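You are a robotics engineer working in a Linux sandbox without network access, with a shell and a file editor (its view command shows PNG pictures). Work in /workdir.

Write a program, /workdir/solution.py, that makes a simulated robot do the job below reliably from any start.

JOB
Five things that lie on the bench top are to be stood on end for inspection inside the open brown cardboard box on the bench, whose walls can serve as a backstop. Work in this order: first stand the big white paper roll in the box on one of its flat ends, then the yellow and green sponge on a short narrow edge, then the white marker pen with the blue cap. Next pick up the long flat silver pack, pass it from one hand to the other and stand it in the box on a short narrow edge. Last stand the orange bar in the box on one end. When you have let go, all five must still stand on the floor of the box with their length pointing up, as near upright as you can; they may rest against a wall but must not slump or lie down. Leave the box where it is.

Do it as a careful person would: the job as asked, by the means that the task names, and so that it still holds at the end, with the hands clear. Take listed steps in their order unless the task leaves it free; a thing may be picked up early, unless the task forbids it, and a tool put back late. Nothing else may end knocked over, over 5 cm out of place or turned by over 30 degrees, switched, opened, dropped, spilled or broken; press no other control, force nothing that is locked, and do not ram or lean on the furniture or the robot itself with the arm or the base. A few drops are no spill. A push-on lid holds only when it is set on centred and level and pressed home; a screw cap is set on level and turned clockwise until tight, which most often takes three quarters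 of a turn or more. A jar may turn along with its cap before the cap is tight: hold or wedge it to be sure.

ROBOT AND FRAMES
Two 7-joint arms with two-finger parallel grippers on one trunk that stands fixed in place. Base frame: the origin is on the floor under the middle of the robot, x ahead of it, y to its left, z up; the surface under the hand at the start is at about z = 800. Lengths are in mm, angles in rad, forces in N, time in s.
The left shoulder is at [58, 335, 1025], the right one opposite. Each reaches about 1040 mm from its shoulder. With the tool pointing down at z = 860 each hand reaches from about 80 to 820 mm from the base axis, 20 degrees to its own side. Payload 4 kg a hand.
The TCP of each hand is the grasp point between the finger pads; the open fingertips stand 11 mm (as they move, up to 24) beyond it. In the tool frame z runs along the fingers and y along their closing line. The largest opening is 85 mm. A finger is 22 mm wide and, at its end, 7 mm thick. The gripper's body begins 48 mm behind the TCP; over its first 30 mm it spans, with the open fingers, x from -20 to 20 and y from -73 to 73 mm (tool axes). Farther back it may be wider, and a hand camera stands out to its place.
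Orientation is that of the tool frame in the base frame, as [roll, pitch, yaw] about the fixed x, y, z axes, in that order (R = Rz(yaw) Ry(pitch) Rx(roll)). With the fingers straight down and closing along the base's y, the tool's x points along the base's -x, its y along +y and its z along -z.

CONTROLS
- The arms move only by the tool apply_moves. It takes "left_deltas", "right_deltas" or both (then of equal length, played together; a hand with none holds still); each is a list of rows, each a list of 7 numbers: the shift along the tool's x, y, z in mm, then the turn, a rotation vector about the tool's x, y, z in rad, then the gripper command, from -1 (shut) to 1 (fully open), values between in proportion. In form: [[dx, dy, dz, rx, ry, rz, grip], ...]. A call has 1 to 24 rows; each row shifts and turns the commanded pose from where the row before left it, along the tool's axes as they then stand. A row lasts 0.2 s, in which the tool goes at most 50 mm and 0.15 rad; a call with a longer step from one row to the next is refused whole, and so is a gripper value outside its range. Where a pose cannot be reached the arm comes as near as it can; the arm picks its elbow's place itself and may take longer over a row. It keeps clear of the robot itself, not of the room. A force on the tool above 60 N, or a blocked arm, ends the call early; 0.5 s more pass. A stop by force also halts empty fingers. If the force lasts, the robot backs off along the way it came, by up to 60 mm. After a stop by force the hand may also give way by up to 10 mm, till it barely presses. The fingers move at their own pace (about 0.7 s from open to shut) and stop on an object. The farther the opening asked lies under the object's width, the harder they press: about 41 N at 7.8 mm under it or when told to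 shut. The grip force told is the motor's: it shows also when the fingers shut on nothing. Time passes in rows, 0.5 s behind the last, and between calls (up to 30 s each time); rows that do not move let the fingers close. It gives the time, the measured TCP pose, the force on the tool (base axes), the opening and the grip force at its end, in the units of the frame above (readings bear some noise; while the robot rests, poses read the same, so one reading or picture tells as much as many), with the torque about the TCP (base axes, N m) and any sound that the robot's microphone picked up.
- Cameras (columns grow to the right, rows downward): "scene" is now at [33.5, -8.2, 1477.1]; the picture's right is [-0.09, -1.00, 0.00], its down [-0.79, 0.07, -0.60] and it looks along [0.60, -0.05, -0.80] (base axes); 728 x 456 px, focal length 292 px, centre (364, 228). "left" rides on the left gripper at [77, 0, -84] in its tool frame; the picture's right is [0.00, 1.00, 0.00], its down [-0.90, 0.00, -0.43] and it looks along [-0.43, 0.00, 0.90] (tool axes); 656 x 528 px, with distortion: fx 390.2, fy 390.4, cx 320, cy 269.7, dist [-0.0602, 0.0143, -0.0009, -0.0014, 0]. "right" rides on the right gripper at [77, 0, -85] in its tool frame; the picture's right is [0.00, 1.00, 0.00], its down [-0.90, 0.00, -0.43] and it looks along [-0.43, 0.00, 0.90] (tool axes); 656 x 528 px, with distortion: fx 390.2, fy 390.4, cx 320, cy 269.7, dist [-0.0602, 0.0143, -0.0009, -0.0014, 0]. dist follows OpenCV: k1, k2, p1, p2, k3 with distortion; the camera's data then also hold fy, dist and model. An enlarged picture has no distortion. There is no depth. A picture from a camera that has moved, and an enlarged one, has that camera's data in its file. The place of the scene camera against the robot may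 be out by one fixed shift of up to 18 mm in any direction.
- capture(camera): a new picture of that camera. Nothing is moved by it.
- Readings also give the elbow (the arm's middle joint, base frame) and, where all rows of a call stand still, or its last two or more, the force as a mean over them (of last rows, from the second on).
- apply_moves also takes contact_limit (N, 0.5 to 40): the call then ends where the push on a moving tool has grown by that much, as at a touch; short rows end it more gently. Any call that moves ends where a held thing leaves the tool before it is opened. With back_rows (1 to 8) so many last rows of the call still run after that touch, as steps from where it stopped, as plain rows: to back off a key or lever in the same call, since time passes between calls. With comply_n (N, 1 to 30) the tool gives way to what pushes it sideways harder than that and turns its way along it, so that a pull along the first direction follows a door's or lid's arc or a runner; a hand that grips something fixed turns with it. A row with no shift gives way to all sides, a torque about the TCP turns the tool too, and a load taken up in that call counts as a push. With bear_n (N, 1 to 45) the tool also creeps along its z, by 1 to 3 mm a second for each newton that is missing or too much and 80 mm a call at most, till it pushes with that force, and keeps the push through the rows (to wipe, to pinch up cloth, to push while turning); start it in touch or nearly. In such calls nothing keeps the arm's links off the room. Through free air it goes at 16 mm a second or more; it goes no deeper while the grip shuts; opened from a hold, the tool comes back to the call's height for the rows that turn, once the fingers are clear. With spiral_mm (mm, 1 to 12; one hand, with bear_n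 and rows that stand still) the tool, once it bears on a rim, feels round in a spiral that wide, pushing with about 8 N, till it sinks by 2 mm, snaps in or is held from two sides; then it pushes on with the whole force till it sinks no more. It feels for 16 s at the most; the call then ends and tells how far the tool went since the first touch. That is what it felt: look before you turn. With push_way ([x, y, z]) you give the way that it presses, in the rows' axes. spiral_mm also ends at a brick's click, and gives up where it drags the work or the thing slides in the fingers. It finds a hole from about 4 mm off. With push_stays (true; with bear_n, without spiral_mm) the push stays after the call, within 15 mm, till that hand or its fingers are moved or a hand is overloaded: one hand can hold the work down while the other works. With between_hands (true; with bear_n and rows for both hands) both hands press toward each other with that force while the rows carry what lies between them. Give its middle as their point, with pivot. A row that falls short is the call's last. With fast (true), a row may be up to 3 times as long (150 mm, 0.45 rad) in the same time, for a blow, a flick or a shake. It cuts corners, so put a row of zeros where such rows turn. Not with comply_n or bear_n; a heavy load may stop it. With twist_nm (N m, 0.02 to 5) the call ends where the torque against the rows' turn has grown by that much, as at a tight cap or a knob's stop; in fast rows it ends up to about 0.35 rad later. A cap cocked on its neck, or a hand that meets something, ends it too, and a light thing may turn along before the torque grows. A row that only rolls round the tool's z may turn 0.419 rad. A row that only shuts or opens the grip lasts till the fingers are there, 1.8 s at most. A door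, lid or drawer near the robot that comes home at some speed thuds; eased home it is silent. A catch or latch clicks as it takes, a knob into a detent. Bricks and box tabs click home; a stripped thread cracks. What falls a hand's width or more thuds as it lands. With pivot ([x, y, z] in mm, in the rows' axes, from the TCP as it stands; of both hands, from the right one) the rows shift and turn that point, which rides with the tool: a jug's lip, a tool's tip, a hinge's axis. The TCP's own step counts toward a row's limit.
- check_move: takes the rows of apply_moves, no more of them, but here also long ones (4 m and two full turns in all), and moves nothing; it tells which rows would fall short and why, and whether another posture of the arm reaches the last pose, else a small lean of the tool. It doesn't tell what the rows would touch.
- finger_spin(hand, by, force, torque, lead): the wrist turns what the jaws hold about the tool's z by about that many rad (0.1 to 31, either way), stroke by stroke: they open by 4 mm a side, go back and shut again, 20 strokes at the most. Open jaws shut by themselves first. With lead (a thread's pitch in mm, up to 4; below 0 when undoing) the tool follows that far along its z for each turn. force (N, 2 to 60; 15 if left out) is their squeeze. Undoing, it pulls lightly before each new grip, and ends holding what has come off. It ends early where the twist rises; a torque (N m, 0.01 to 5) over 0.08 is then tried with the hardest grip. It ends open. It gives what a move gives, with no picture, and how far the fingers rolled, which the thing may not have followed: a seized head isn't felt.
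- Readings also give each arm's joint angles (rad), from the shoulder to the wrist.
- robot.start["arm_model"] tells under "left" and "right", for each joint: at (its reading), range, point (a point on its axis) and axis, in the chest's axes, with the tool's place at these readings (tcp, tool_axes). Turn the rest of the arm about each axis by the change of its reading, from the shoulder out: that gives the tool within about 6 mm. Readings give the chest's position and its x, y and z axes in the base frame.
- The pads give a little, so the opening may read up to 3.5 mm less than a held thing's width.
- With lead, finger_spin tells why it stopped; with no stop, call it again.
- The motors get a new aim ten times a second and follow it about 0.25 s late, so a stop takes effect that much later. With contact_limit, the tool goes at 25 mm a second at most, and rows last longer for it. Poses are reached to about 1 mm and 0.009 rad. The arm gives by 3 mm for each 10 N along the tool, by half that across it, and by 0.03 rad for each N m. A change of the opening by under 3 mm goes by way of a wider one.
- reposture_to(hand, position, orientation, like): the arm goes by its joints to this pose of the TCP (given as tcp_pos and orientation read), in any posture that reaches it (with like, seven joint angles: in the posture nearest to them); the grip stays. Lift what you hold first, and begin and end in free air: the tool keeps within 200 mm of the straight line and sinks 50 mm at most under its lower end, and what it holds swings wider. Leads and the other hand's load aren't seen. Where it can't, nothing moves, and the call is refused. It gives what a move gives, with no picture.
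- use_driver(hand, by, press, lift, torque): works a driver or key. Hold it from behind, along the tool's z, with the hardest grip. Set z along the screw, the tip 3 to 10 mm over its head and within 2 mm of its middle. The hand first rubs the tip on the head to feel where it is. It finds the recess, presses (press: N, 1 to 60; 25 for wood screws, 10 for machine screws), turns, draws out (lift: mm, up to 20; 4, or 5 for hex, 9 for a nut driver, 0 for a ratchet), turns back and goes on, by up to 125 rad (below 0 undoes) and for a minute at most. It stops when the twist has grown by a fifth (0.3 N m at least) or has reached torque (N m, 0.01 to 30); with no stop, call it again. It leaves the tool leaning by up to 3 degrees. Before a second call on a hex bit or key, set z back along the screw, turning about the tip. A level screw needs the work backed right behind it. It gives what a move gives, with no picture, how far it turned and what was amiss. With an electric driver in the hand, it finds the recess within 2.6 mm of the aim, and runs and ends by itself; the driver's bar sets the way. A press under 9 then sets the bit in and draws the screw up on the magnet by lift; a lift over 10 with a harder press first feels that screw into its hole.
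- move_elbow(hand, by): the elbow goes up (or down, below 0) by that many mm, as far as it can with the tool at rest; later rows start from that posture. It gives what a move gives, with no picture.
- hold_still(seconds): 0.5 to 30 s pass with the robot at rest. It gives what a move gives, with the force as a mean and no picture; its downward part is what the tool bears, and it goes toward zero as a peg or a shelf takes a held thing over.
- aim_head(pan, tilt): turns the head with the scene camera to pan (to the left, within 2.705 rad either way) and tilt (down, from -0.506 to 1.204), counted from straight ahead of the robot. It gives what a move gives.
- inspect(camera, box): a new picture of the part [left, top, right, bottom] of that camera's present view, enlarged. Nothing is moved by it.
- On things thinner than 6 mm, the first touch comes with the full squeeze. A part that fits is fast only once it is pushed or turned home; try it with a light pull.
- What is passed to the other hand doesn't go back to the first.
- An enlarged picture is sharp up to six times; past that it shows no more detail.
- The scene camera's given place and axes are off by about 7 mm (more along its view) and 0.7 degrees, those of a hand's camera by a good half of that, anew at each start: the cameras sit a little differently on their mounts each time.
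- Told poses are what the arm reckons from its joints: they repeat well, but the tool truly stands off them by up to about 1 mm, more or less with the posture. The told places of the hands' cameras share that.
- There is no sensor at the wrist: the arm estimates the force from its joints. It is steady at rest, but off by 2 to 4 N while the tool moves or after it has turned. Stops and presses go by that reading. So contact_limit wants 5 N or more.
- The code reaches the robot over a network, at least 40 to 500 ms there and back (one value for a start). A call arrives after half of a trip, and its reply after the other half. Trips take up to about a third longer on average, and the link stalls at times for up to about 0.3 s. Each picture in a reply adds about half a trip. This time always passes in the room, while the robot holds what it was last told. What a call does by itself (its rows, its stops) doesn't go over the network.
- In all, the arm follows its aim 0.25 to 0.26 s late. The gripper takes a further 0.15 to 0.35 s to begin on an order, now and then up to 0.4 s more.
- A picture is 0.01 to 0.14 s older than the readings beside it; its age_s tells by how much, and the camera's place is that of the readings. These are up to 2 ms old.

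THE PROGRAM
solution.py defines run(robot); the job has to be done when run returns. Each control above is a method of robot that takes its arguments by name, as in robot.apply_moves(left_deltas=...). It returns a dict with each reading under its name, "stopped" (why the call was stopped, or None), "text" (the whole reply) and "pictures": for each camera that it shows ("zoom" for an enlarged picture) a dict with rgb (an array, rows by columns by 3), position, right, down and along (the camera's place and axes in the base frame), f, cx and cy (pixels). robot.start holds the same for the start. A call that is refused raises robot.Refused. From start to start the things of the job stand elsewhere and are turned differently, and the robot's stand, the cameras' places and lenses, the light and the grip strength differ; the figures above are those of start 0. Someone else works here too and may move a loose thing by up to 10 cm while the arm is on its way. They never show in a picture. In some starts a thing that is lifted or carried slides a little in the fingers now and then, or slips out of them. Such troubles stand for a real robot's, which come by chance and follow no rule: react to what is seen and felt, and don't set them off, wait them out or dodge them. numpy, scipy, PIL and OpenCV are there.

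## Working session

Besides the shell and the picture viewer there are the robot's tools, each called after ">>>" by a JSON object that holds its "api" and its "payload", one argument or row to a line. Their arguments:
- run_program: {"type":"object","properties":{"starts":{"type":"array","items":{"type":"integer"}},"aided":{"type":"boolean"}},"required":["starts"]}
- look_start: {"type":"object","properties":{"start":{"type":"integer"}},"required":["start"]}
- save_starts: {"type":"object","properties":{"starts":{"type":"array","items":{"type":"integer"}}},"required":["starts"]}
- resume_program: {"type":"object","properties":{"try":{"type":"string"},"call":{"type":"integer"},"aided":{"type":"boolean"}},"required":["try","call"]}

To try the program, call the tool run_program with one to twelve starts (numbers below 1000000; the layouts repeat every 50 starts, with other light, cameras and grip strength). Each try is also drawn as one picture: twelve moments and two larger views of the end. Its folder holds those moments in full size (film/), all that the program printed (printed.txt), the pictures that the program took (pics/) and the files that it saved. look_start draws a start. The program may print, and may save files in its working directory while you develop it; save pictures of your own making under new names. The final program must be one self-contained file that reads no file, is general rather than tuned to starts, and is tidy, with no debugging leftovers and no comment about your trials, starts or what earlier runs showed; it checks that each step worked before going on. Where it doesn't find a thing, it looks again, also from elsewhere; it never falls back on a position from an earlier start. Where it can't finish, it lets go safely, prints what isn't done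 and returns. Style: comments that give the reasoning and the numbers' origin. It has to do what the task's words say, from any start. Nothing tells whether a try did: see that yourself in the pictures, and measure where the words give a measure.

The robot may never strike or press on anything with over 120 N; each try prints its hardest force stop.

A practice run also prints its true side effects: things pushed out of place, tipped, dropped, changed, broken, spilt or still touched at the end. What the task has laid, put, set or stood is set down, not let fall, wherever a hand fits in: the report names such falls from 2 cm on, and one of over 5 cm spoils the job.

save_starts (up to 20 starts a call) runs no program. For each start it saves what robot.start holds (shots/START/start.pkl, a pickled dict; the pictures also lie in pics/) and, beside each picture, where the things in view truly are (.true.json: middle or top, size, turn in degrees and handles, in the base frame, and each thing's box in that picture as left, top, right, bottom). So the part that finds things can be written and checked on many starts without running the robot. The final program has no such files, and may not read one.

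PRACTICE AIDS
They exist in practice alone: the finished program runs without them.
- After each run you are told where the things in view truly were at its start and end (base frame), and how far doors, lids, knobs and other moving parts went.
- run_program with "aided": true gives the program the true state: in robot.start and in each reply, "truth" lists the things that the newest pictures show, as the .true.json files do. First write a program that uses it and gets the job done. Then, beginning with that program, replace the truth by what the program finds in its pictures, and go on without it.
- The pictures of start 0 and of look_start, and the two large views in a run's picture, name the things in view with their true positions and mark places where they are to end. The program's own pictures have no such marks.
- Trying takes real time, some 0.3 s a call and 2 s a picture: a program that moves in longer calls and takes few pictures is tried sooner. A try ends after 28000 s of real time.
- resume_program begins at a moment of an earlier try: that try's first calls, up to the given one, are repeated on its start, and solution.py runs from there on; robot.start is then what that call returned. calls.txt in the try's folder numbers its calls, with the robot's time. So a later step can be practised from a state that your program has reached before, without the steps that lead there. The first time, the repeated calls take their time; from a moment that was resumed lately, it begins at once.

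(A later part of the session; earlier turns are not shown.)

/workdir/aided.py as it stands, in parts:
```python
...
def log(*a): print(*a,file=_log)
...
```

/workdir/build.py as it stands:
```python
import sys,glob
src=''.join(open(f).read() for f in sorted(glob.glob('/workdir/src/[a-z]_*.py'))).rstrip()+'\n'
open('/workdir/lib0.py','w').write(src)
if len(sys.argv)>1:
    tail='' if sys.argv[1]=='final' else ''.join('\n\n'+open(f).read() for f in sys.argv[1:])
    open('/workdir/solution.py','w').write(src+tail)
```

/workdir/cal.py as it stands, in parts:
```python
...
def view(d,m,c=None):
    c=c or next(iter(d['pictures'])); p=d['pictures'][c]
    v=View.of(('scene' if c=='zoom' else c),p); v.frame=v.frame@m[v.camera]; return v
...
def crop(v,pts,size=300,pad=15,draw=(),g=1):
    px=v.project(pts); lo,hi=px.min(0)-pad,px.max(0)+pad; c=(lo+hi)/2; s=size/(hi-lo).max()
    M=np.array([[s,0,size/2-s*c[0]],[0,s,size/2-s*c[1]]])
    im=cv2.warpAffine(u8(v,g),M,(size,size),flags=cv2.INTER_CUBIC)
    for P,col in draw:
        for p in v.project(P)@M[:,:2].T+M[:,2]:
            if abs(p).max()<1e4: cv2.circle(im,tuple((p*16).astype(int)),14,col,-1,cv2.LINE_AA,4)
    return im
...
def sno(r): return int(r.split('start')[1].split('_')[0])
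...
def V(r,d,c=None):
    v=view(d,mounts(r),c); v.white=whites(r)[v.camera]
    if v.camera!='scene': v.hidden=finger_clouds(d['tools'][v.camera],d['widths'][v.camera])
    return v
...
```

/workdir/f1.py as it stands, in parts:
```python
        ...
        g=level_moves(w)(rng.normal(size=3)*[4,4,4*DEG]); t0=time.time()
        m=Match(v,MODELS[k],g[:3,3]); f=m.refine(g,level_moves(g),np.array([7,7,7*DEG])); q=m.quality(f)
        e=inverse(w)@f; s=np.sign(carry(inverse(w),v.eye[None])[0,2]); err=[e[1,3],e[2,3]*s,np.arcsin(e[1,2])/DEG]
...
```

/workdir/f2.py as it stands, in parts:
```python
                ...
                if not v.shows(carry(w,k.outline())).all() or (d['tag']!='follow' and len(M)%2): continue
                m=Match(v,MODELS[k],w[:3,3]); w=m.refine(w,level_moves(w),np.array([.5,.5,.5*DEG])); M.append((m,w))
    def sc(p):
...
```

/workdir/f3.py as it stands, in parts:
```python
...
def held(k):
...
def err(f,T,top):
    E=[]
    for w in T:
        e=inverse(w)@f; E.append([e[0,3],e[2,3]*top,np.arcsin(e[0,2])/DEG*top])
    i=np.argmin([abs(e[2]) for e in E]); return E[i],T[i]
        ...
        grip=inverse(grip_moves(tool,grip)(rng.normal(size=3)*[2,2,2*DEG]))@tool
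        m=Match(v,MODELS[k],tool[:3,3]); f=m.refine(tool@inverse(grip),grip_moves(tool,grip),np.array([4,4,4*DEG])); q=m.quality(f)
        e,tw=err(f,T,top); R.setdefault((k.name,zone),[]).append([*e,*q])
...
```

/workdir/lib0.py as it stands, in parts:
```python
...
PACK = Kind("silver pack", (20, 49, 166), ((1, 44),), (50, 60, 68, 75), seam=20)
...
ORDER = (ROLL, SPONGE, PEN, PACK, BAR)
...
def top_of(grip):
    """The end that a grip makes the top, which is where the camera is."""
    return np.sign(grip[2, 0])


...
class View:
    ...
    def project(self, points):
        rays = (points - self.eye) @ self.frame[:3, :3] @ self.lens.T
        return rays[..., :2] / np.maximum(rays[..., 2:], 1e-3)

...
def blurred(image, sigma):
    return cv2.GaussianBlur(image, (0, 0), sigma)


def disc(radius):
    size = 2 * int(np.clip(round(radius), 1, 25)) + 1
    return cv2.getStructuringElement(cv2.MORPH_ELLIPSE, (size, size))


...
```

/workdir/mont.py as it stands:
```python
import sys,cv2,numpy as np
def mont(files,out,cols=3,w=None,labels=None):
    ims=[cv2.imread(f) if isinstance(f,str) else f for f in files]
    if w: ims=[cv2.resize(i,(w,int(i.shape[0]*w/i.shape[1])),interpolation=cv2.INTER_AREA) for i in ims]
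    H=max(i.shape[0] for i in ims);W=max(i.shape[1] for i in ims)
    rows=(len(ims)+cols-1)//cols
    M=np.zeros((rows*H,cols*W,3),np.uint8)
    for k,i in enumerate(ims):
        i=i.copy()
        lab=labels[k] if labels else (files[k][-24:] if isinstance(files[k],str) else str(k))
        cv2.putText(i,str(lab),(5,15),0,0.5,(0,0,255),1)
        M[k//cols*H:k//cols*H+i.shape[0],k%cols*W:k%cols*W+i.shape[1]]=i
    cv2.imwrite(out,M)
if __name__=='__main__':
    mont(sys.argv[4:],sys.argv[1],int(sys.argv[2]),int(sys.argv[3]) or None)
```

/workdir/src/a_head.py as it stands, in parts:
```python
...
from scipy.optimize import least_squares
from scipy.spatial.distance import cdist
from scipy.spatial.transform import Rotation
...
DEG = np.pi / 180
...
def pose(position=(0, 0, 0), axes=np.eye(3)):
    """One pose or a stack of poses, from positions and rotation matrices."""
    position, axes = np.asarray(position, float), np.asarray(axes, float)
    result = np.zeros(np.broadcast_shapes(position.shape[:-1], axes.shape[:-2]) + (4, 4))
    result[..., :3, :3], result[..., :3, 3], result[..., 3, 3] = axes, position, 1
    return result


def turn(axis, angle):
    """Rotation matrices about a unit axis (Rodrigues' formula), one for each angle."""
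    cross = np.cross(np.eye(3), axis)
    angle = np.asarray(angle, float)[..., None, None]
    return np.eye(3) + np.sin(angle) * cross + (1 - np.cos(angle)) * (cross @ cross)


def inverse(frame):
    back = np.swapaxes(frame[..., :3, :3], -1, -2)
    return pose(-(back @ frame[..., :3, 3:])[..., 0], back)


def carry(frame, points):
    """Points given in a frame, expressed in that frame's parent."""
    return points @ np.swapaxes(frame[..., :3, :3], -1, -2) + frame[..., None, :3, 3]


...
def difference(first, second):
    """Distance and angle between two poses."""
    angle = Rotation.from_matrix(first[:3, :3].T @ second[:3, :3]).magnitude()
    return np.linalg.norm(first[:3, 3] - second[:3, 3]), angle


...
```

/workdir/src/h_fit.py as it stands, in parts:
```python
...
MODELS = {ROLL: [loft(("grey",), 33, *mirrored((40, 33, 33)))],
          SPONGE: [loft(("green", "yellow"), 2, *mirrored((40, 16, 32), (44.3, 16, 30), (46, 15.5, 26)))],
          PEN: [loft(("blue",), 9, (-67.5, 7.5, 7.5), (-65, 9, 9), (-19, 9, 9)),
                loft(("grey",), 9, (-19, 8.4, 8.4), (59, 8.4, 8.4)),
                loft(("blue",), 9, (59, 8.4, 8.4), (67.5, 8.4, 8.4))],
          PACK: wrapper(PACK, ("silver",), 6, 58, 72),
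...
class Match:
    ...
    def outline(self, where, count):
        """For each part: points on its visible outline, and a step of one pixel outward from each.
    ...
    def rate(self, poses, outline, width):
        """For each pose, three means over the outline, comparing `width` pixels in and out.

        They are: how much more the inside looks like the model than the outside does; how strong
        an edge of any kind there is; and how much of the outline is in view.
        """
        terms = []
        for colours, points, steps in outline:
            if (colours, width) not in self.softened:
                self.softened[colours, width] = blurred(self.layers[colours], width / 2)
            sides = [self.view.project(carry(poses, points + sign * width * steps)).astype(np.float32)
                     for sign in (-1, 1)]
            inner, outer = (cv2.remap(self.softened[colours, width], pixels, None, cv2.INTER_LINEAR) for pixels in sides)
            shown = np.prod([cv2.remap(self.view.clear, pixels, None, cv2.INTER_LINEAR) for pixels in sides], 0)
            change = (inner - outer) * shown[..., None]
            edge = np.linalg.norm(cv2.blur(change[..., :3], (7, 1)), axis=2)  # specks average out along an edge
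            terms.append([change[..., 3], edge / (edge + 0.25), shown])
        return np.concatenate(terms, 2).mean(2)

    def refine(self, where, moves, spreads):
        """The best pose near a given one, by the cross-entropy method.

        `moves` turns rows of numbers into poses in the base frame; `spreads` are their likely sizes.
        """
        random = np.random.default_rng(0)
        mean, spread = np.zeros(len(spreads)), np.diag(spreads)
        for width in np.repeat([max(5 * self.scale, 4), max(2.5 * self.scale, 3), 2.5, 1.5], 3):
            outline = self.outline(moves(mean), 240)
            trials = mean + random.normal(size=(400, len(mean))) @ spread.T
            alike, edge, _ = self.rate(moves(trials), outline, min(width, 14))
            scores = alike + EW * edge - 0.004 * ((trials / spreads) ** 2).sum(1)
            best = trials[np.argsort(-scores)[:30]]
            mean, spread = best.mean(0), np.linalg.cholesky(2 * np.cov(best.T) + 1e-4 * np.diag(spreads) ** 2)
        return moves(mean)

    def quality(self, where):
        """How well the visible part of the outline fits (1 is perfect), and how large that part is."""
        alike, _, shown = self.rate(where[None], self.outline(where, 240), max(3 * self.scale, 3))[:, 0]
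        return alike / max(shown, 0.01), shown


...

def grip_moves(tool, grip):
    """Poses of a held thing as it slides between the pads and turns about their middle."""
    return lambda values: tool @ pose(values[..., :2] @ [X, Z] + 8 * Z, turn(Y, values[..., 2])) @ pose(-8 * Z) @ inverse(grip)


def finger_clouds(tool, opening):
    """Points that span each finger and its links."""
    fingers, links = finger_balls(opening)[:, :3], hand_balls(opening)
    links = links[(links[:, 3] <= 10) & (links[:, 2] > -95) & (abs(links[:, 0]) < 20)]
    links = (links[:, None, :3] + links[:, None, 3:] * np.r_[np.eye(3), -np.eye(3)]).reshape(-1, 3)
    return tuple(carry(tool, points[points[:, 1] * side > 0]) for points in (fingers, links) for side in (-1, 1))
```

View /workdir/v/a.png

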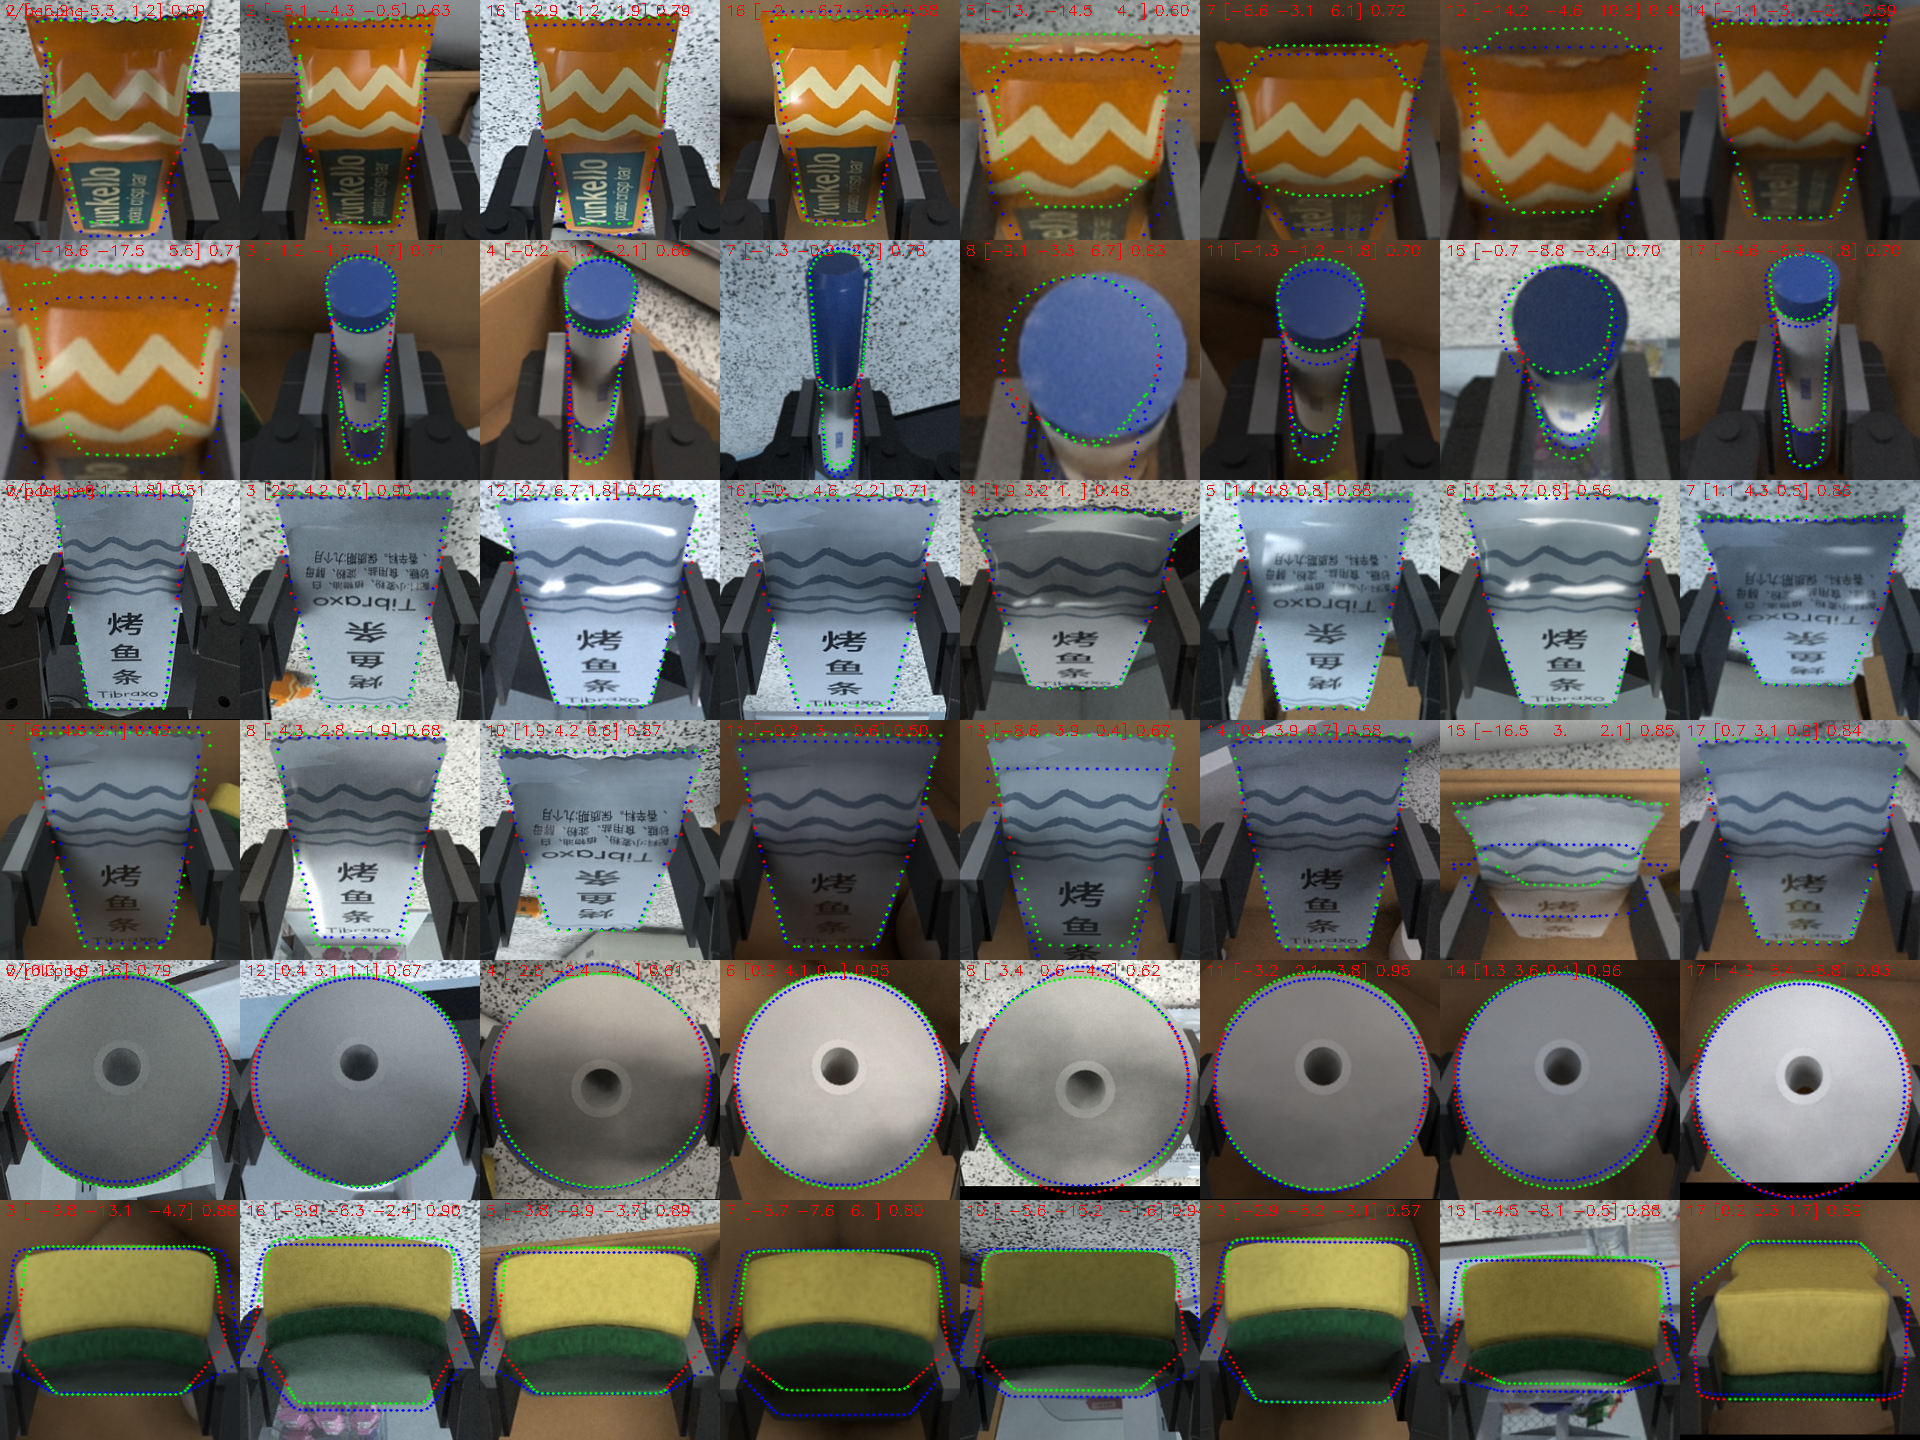

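```bash
cd /workdir && python3 - <<'EOF'
s=open('src/h_fit.py').read()
a=s.index("    def refine(self"); b=s.index("    def quality(")
s=s[:a]+'''    def refine(self, moves, spreads):
        """The best pose among those that `moves` makes of numbers of about the given sizes."""
        def score(trials, width):
            alike, edge, _ = self.rate(moves(trials), self.outline(moves(trials.mean(0)), 240), min(width, 14))
            return alike + EW * edge

        return moves(climb(score, spreads, [max(5 * self.scale, 4), max(2.5 * self.scale, 3), 2.5, 1.5]))

'''+s[b:]
s=s.replace("EW=2\n",'''def climb(score, spreads, widths):
    """The numbers with the best score, by the cross-entropy method, at ever finer blur widths.

    A slight pull toward zero settles whatever the picture leaves open.
    """
    random = np.random.default_rng(0)
    mean, spread, count = np.zeros(len(spreads)), np.diag(spreads), 1500
    for width in np.repeat(widths, 3):
        trials = mean + random.normal(size=(count, len(mean))) @ spread.T
        best = trials[np.argsort(PULL * ((trials / spreads) ** 2).sum(1) - score(trials, width))[:30]]
        mean, spread, count = best.mean(0), np.linalg.cholesky(2 * np.cov(best.T) + 1e-4 * np.diag(spreads) ** 2), 400
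    return mean


def sampled(image, pixels):
    return cv2.remap(image, pixels.astype(np.float32), None, cv2.INTER_LINEAR)


EW=2; PULL=0.004
''')
s=s.replace('''            sides = [self.view.project(carry(poses, points + sign * width * steps)).astype(np.float32)
                     for sign in (-1, 1)]
            inner, outer = (cv2.remap(self.softened[colours, width], pixels, None, cv2.INTER_LINEAR) for pixels in sides)
            shown = np.prod([cv2.remap(self.view.clear, pixels, None, cv2.INTER_LINEAR) for pixels in sides], 0)
''','''            sides = [self.view.project(carry(poses, points + sign * width * steps)) for sign in (-1, 1)]
            inner, outer = (sampled(self.softened[colours, width], pixels) for pixels in sides)
            shown = sampled(self.view.clear, sides[0]) * sampled(self.view.clear, sides[1])
''')
a=s.index("def grip_moves"); b=s.index("def finger_clouds")
s=s[:a]+'''def edge_field(view):
    """The direction of the edge at each pixel, as a vector of twice its angle, and its strength.

    Doubling the angle makes it the same whether the light side is left or right.
    """
    tones = blurred(view.tones, 1.3)
    dx, dy = (cv2.Sobel(tones, cv2.CV_32F, *order) / 8 for order in ((1, 0), (0, 1)))
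    strength = np.sqrt((dx ** 2 + dy ** 2).sum(2))
    field = np.dstack([(dx ** 2 - dy ** 2).sum(2), 2 * (dx * dy).sum(2)])
    return field * (view.clear / (strength ** 2 + EPS ** 2))[..., None], strength


def surface_points(view, model, where, pixels):
    """Where the rays of the pixels first meet the model, in its frame; NaN where they pass it by."""
    camera = inverse(where) @ view.frame
    rays = np.c_[pixels, np.ones(len(pixels))] @ np.linalg.inv(view.lens).T @ camera[:3, :3].T
    depths = np.full(len(rays), np.nan)
    for part in model:
        faces = ConvexHull(part.points).equations
        slopes, heights = rays @ faces[:, :3].T, faces @ camera[:, 3] - MARGIN  # a margin takes in the outline
        crossings = -heights / np.where(slopes == 0, 1e-9, slopes)
        entering, leaving = np.where(slopes < 0, crossings, 0).max(1), np.where(slopes > 0, crossings, np.inf).min(1)
        depths = np.fmin(depths, np.where(entering < leaving, entering, np.nan))
    return camera[:3, 3] + depths[:, None] * rays


EPS=0.02; MARGIN=1.5; BOUND=1
class Imprint:
    """The edges that a thing shows in the fingers, noted while its grip is still known.

    Later pictures are compared with this one, so errors of camera and model cancel out.
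    """

    def __init__(self, view, model, tool, grip):
        field, strength = edge_field(view)
        ridge = (strength >= 0.9 * cv2.dilate(strength, disc(1))) & (np.linalg.norm(field, axis=2) > 0.5)
        pixels = np.argwhere(ridge)[:, ::-1]
        where = tool @ inverse(grip)
        corners = view.project(carry(where, np.concatenate([part.points for part in model])))
        pixels = pixels[((pixels > corners.min(0) - 12) & (pixels < corners.max(0) + 12)).all(1)]
        pixels = np.random.default_rng(0).permutation(pixels)[:2000]
        points = surface_points(view, model, where, pixels)
        kept = np.flatnonzero(np.isfinite(points[:, 0]))[:800]
        self.points, self.edges = points[kept], field[pixels[kept, 1], pixels[kept, 0]]

    def track(self, view, tool, grip):
        """The present grip, given the last known one, and how well the edges agree.

        Between two flat pads a thing can only slide and turn about their closing line.
        """
        def moves(values):
            slide = pose(values[..., :2] @ [X, Z] + 8 * Z, turn(Y, values[..., 2])) @ pose(-8 * Z)
            return tool @ slide @ inverse(grip)

        def score(trials, width):
            return (sampled(fields[width], view.project(carry(moves(trials), self.points))) * self.edges).sum(2).mean(1)

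        field = edge_field(view)[0]
        fields = {width: blurred(field, width) for width in WID}
        values = climb(score, np.array([4, 4, 3 * DEG]), list(fields))
        return inverse(moves(values)) @ tool, score(values[None], WID[-1])[0]


WID=(4,2.5,1.5,0.8)
'''+s[b:]
open('src/h_fit.py','w').write(s)
h=open('src/a_head.py').read()
h=h.replace("from scipy.spatial.distance","from scipy.spatial import ConvexHull\nfrom scipy.spatial.distance")
open('src/a_head.py','w').write(h)
for f in ('f1.py','f2.py'):
    t=open(f).read().replace("m.refine(g,","m.refine(").replace("m.refine(w,","m.refine("); open(f,'w').write(t)
EOF
python3 build.py; cat > f4.py <<'EOF'
# in-hand tracking against truth
from f3 import *
for a in sys.argv[3:]: exec('lib0.'+a)
R={}; ims=[]; L=[]
for n in sys.argv[2].split(','):
    k=[k for k in ORDER if n in k.name][0]; key=None
    for r,d,tool,T,w,zone in held(k):
        v=V(r,d); sl=round(np.arccos(abs(d['grip'][2,2]))/DEG)
        if key!=(r,d['hand'],sl) or (zone=='level' and k is not PACK):
            key=(r,d['hand'],sl); top=top_of(d['grip'])
            w0=min(T,key=lambda a:(inverse(w)@a)[0,2]*-top) if difference(T[0],w)[1]>1.5*DEG else pose(T[0][:3,3],w[:3,:3])
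            grip=inverse(w0)@tool; grip[1,3]=0; im=Imprint(v,MODELS[k],tool,grip); v0=v; wref=tool@inverse(grip); continue
        grip,q=im.track(v,tool,grip); f=tool@inverse(grip)
        e,tw=err(f,T,top); R.setdefault((k.name,sl if k.size[2]>100 else 0),[]).append([*e,q])
        if max(np.abs(e)*[1,1,2])>float(sys.argv[1]):
            ims+=[crop(v0,carry(wref,im.points),240,15,[(carry(wref,im.points[:250]),(0,255,0))]),crop(v,carry(f,im.points),240,15,[(carry(tw,im.points[:250]),(255,0,0)),(carry(f,im.points[:250]),(0,255,0))])]; L+=[f'{sno(r)} s{sl} {zone}',f'{np.array(e)} {q:.2f}']
for k in sorted(R):
    a=np.array(R[k]); print(k,len(a),'mean',a.mean(0)[:3],'sd',a.std(0)[:3],'max',abs(a).max(0)[:3],'q %.2f min %.2f'%(a[:,3].mean(),a[:,3].min()))
print(len(ims)//2); I=np.linspace(0,len(ims)//2-1,min(len(ims)//2,8)).astype(int); I=np.c_[2*I,2*I+1].ravel()
mont.mont([ims[i] for i in I] or [np.zeros((9,9,3),np.uint8)],f'v/{sys.argv[2].split(",")[0]}.png',8,None,[L[i] for i in I] or [''])
EOF
export OMP_NUM_THREADS=1; (python3 f4.py 3.5 bar,pen > v/o1 2>&1 &  python3 f4.py 3.5 pack > v/o2 2>&1;  python3 f4.py 6 roll,sponge > v/o3 2>&1; wait); cat v/o1 v/o2 v/o3; python3 mont.py v/a.png 1 0 v/bar.png v/pack.png v/roll.png
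```

```text
('marker pen', 46) 6 mean [-0.1  0.7  0.3] sd [1.2 2.2 0.5] max [2.3 3.4 1.4] q 0.45 min 0.34
('marker pen', 53) 13 mean [0.2 2.7 0.5] sd [1.3 1.9 0.6] max [2.  6.1 1.8] q 0.34 min 0.24
('marker pen', 60) 21 mean [ 0.5 -0.   0. ] sd [0.9 2.9 0.4] max [2.1 7.8 0.9] q 0.37 min 0.17
('marker pen', 68) 3 mean [-0.2  0.4  0.2] sd [0.3 0.2 0.1] max [0.5 0.7 0.4] q 0.55 min 0.53
('orange bar', 53) 9 mean [1.1 0.6 0.2] sd [0.5 1.1 0.4] max [1.7 2.4 1.1] q 0.59 min 0.48
('orange bar', 60) 47 mean [ 0.3 -0.3  0.1] sd [0.9 1.6 0.4] max [1.9 3.9 1.3] q 0.54 min 0.24
('orange bar', 68) 3 mean [1.4 3.8 1.5] sd [0.6 0.8 0.2] max [1.9 4.8 1.7] q 0.34 min 0.33
11
('silver pack', 50) 3 mean [ 7.1 -3.8 -3. ] sd [1.  3.2 1.1] max [8.6 6.5 4.3] q 0.30 min 0.28
('silver pack', 60) 14 mean [-0.6 -0.9  0.3] sd [0.7 1.2 0.9] max [1.7 3.1 2.2] q 0.45 min 0.30
('silver pack', 68) 23 mean [-1.   0.9 -0.1] sd [2.6 1.5 2.2] max [9.  4.8 6.1] q 0.52 min 0.35
('silver pack', 72) 10 mean [-0.6 -1.  -0.4] sd [0.6 1.1 0.3] max [1.6 2.6 0.9] q 0.33 min 0.22
('silver pack', 75) 6 mean [1.6 0.  0.3] sd [0.5 2.8 0.5] max [2.2 3.1 1.3] q 0.47 min 0.40
13
('paper roll', 0) 49 mean [-1.  -0.1  1.4] sd [1.5 0.9 1.6] max [4.5 2.1 5.5] q 0.47 min 0.23
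('sponge', 0) 51 mean [-0.6 -0.   0.7] sd [2.5 1.  2.2] max [8.4 3.1 8.2] q 0.50 min 0.32
13
```

View /workdir/v/a.png

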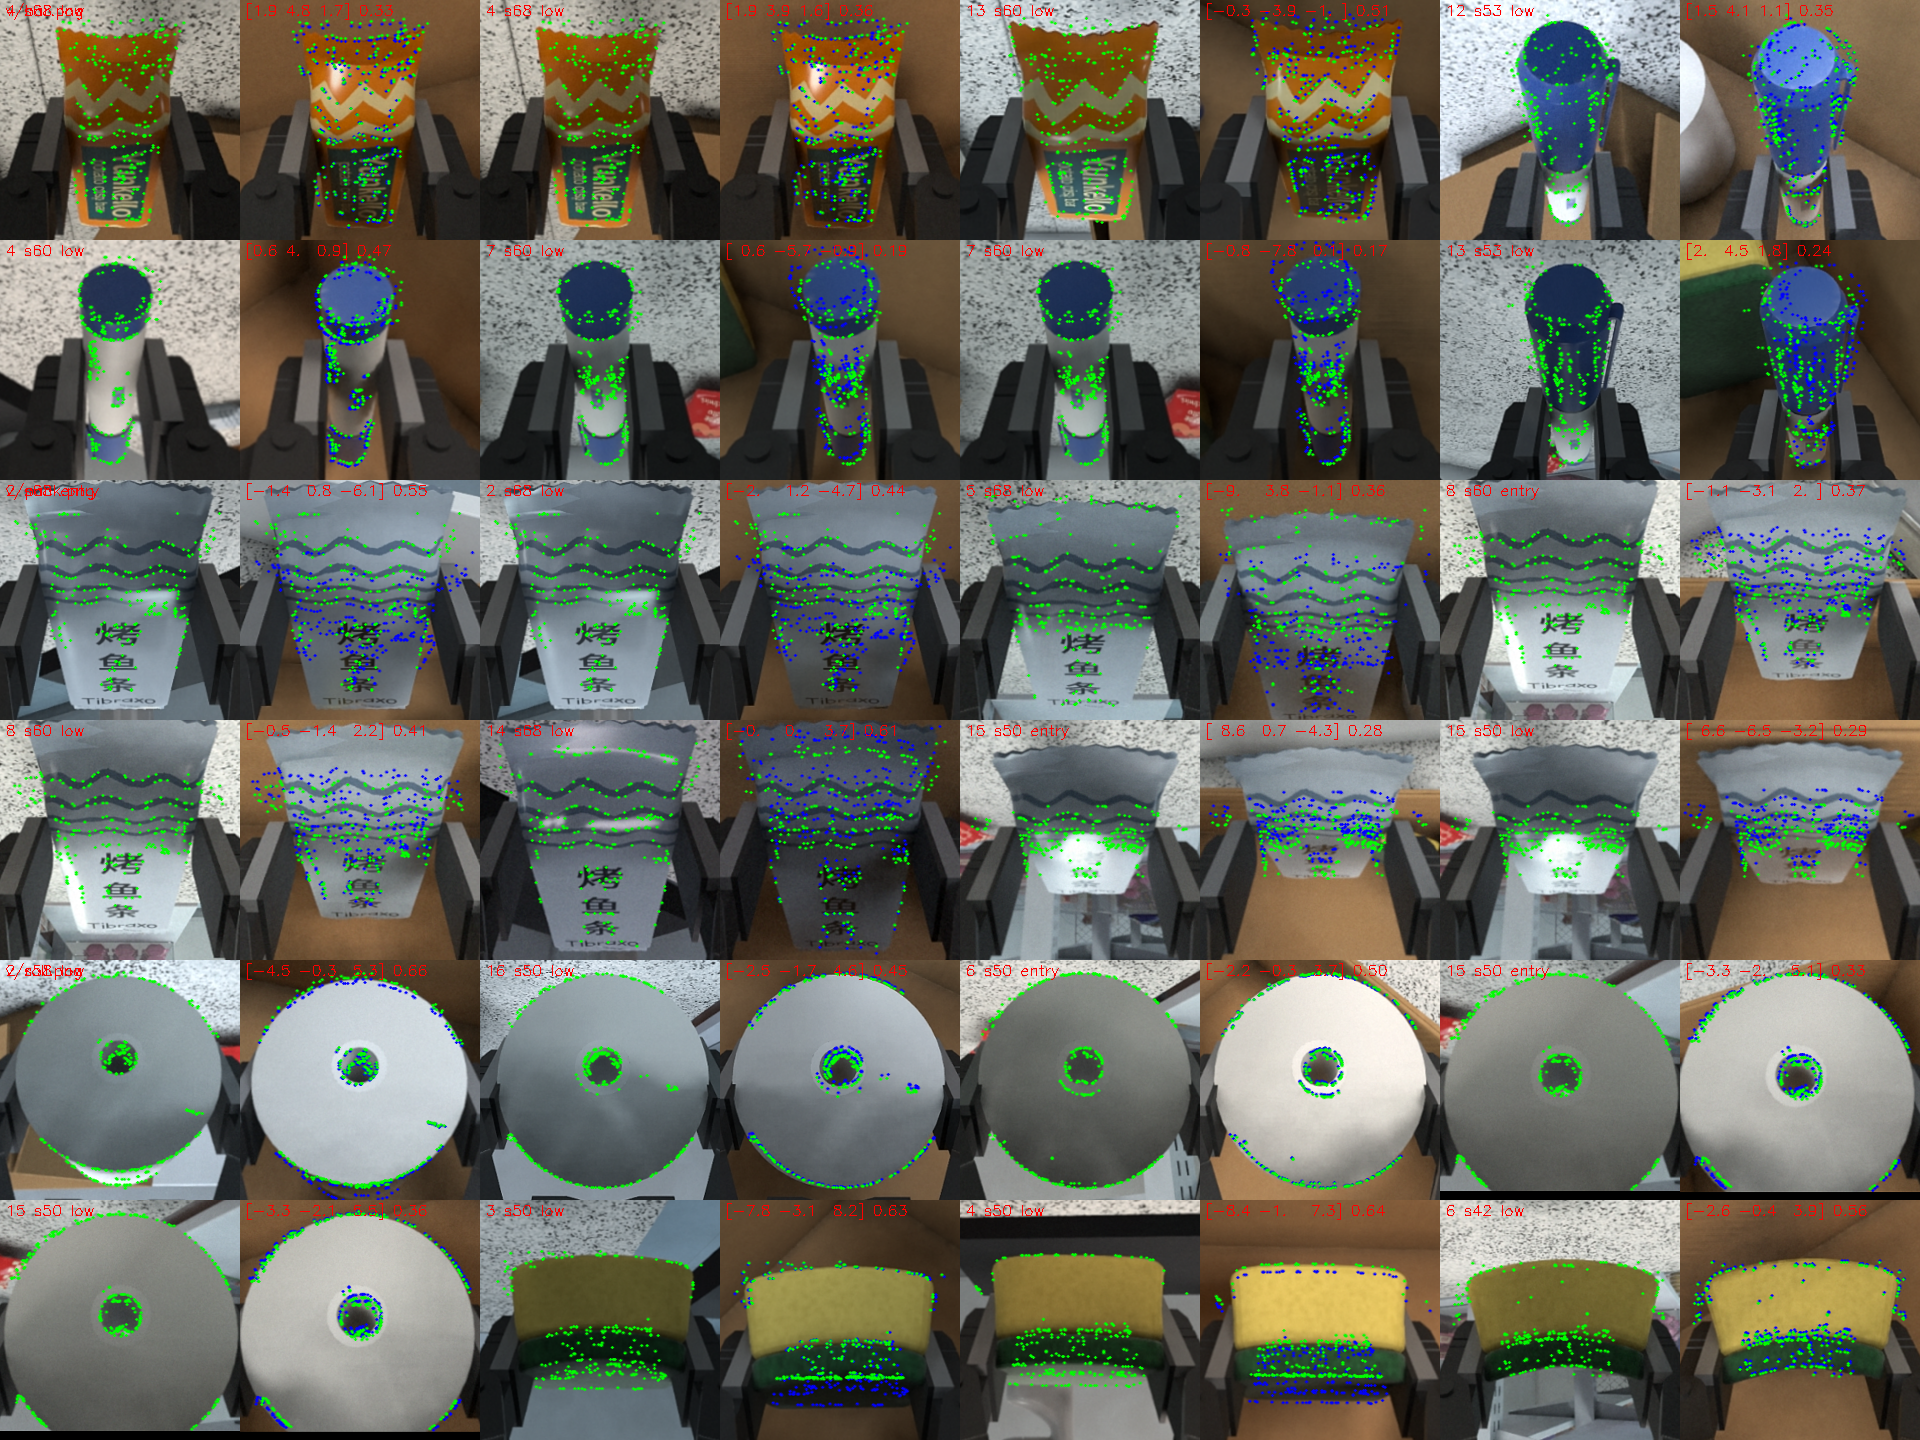

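```bash
cd /workdir && python3 - <<'EOF'
s=open('src/h_fit.py').read()
s=s.replace("    tones = blurred(view.tones, 1.3)\n","    tones = blurred(np.log(view.image + OFF), SIG)\n")
s=s.replace("EPS=0.02; MARGIN=1.5; BOUND=1","EPS=0.02; MARGIN=1.5; OFF=40; SIG=1.3; LAT=0.4; RID=0.5")
s=s.replace("(np.linalg.norm(field, axis=2) > 0.5)","(np.linalg.norm(field, axis=2) > RID)")
s=s.replace("slide = pose(values[..., :2] @ [X, Z] + 8 * Z, turn(Y, values[..., 2])) @ pose(-8 * Z)","slide = pose(values[..., :3] + 8 * Z, turn(Y, values[..., 3])) @ pose(-8 * Z)")
s=s.replace("np.array([4, 4, 3 * DEG])","np.array([4, LAT, 4, 3 * DEG])")
open('src/h_fit.py','w').write(s)
EOF
python3 build.py; cat > f4.py <<'EOF'
# in-hand tracking against truth
from f3 import *
def seqs(k):
    S=[]; key=None
    for e in held(k):
        r,d,tool,T,w,zone=e; sl=round(np.arccos(abs(d['grip'][2,2]))/DEG); v=V(r,d); d['pictures']=None
        if key!=(r,d['hand'],sl) or (zone=='level' and k is not PACK): key=(r,d['hand'],sl); S.append([])
        if len(S[-1])<4: S[-1].append((*e,v,sl))
    return [s for s in S if len(s)>1]
def runseq(k,s,w0):
    r,d,tool,T,w,zone,v0,sl=s[0]; top=top_of(d['grip']); grip=inverse(w0)@tool; grip[1,3]=0; im=Imprint(v0,MODELS[k],tool,grip); out=[]
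    for r,d,tool,T,w,zone,v,sl in s[1:]:
        grip,q=im.track(v,tool,grip); e,tw=err(tool@inverse(grip),T,top); out.append([*e,q,sno(r),sl])
    return np.array(out)
for n in sys.argv[1].split(','):
    k=[k for k in ORDER if n in k.name][0]; S=seqs(k); W=[]
    for s in S:
        r,d,tool,T,w=s[0][:5]
        C=T if difference(T[0],w)[1]>1.5*DEG else [pose(T[0][:3,3],w[:3,:3])]
        W.append(C[0] if len(C)==1 else min(C,key=lambda c:abs(runseq(k,s,c)[:,:3]).sum()))
    for setting in sys.argv[2:]:
        old=dict(vars(lib0)); exec(setting,vars(lib0))
        a=np.concatenate([runseq(k,s,w) for s,w in zip(S,W)])
        b=a[np.argsort(-(abs(a[:,:3])*[1,.6,2]).max(1))[:3]]
        print(n,f'{setting:32s}','rms',np.sqrt((a[:,:3]**2).mean(0)).round(2).tolist(),'max',abs(a).max(0)[:3],'qmin %.2f'%a[:,3].min(),'worst',b[:,4:].astype(int).tolist(),flush=True)
        vars(lib0).update(old)
EOF
export OMP_NUM_THREADS=1; S="LAT=0.4 LAT=0.01 EPS=0.012 EPS=0.03 PULL=0.015 MARGIN=0.7 RID=0.3"; (python3 f4.py bar,pack $S > v/o1 2>&1 &  python3 f4.py pen,roll,sponge $S > v/o2 2>&1; wait); cat v/o1 v/o2
```

```text
bar LAT=0.4                          rms [0.95, 1.22, 0.33] max [1.6 3.  1. ] qmin 0.53 worst [[5, 53], [10, 60], [16, 60]]
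bar LAT=0.01                         rms [1.03, 1.91, 0.58] max [2.3 4.9 1.7] qmin 0.29 worst [[4, 68], [13, 60], [4, 68]]
bar EPS=0.012                        rms [0.94, 1.19, 0.31] max [1.6 2.7 1.1] qmin 0.54 worst [[5, 53], [10, 60], [16, 60]]
bar EPS=0.03                         rms [0.95, 1.14, 0.31] max [1.6 2.3 1. ] qmin 0.53 worst [[5, 53], [16, 60], [15, 53]]
bar PULL=0.015                       rms [0.97, 1.34, 0.37] max [1.7 2.9 1.1] qmin 0.44 worst [[5, 53], [2, 60], [5, 53]]
bar MARGIN=0.7                       rms [0.95, 1.23, 0.33] max [1.6 2.9 1.1] qmin 0.53 worst [[5, 53], [10, 60], [16, 60]]
bar RID=0.3                          rms [0.95, 1.23, 0.35] max [1.6 2.4 1.1] qmin 0.50 worst [[5, 53], [2, 60], [15, 53]]
pack LAT=0.4                          rms [0.95, 1.09, 0.26] max [2.1 3.3 0.9] qmin 0.32 worst [[7, 75], [5, 68], [3, 68]]
pack LAT=0.01                         rms [1.94, 1.64, 0.5] max [9.1 3.4 2. ] qmin 0.22 worst [[5, 68], [5, 68], [13, 75]]
pack EPS=0.012                        rms [2.32, 1.15, 0.63] max [8.9 3.1 3.1] qmin 0.29 worst [[5, 68], [5, 68], [16, 68]]
pack EPS=0.03                         rms [0.94, 1.08, 0.26] max [2.1 3.1 0.9] qmin 0.30 worst [[7, 75], [5, 68], [7, 75]]
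pack PULL=0.015                       rms [0.96, 1.22, 0.55] max [2.1 3.3 3.5] qmin 0.19 worst [[15, 72], [7, 75], [5, 68]]
pack MARGIN=0.7                       rms [2.5, 1.3, 0.51] max [10.4  4.1  2.1] qmin 0.34 worst [[16, 68], [5, 68], [5, 68]]
pack RID=0.3                          rms [0.93, 1.12, 0.26] max [2.1 3.2 0.9] qmin 0.25 worst [[7, 75], [3, 68], [7, 75]]
pen LAT=0.4                          rms [2.07, 1.81, 1.34] max [9.6 3.6 7.3] qmin 0.31 worst [[8, 46], [8, 46], [7, 60]]
pen LAT=0.01                         rms [2.32, 2.5, 1.58] max [9.6 5.3 7.3] qmin 0.11 worst [[8, 46], [8, 46], [12, 53]]
pen EPS=0.012                        rms [2.11, 1.84, 1.35] max [9.5 3.6 7.4] qmin 0.27 worst [[8, 46], [8, 46], [7, 60]]
pen EPS=0.03                         rms [2.24, 1.68, 1.52] max [9.5 3.4 7.3] qmin 0.25 worst [[8, 46], [8, 46], [7, 60]]
pen PULL=0.015                       rms [1.11, 1.55, 0.34] max [2.4 3.  0.8] qmin 0.29 worst [[7, 60], [7, 60], [7, 60]]
pen MARGIN=0.7                       rms [2.16, 1.89, 1.46] max [8.5 3.9 7. ] qmin 0.30 worst [[8, 46], [8, 46], [7, 60]]
pen RID=0.3                          rms [2.1, 1.79, 1.34] max [9.5 3.5 7.3] qmin 0.26 worst [[8, 46], [8, 46], [7, 60]]
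roll LAT=0.4                          rms [1.33, 0.78, 1.3] max [4.6 2.  5.2] qmin 0.23 worst [[2, 58], [4, 72], [5, 58]]
roll LAT=0.01                         rms [1.72, 0.83, 1.98] max [4.7 2.1 5.3] qmin 0.21 worst [[2, 58], [15, 50], [15, 50]]
roll EPS=0.012                        rms [1.09, 0.73, 0.96] max [2.6 2.2 2.7] qmin 0.12 worst [[2, 58], [10, 58], [10, 58]]
roll EPS=0.03                         rms [1.4, 0.75, 1.36] max [4.6 1.9 5.2] qmin 0.25 worst [[2, 58], [4, 72], [5, 58]]
roll PULL=0.015                       rms [1.17, 0.76, 1.01] max [2.8 2.  3.5] qmin 0.22 worst [[4, 72], [2, 58], [5, 58]]
roll MARGIN=0.7                       rms [1.22, 0.86, 1.05] max [3.9 2.8 4.6] qmin 0.21 worst [[2, 58], [4, 72], [5, 58]]
roll RID=0.3                          rms [1.19, 0.77, 1.02] max [2.9 1.9 2.6] qmin 0.10 worst [[4, 72], [2, 58], [5, 58]]
sponge LAT=0.4                          rms [1.58, 0.97, 1.47] max [8.  3.1 8.5] qmin 0.24 worst [[3, 50], [7, 58], [11, 42]]
sponge LAT=0.01                         rms [1.71, 1.08, 1.58] max [8.1 3.3 8.4] qmin 0.23 worst [[3, 50], [16, 42], [7, 58]]
sponge EPS=0.012                        rms [1.65, 1.06, 1.5] max [7.7 2.5 8.4] qmin 0.18 worst [[3, 50], [7, 58], [6, 42]]
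sponge EPS=0.03                         rms [1.07, 0.9, 0.93] max [2.4 2.8 2.5] qmin 0.34 worst [[6, 42], [6, 42], [16, 42]]
sponge PULL=0.015                       rms [0.92, 0.85, 0.64] max [2.  2.7 1.3] qmin 0.23 worst [[15, 50], [5, 50], [15, 50]]
sponge MARGIN=0.7                       rms [1.5, 1.08, 1.46] max [7.2 3.7 7.9] qmin 0.24 worst [[3, 50], [7, 58], [4, 50]]
sponge RID=0.3                          rms [1.56, 0.98, 1.42] max [7.8 3.1 8.2] qmin 0.18 worst [[3, 50], [7, 58], [6, 42]]
```

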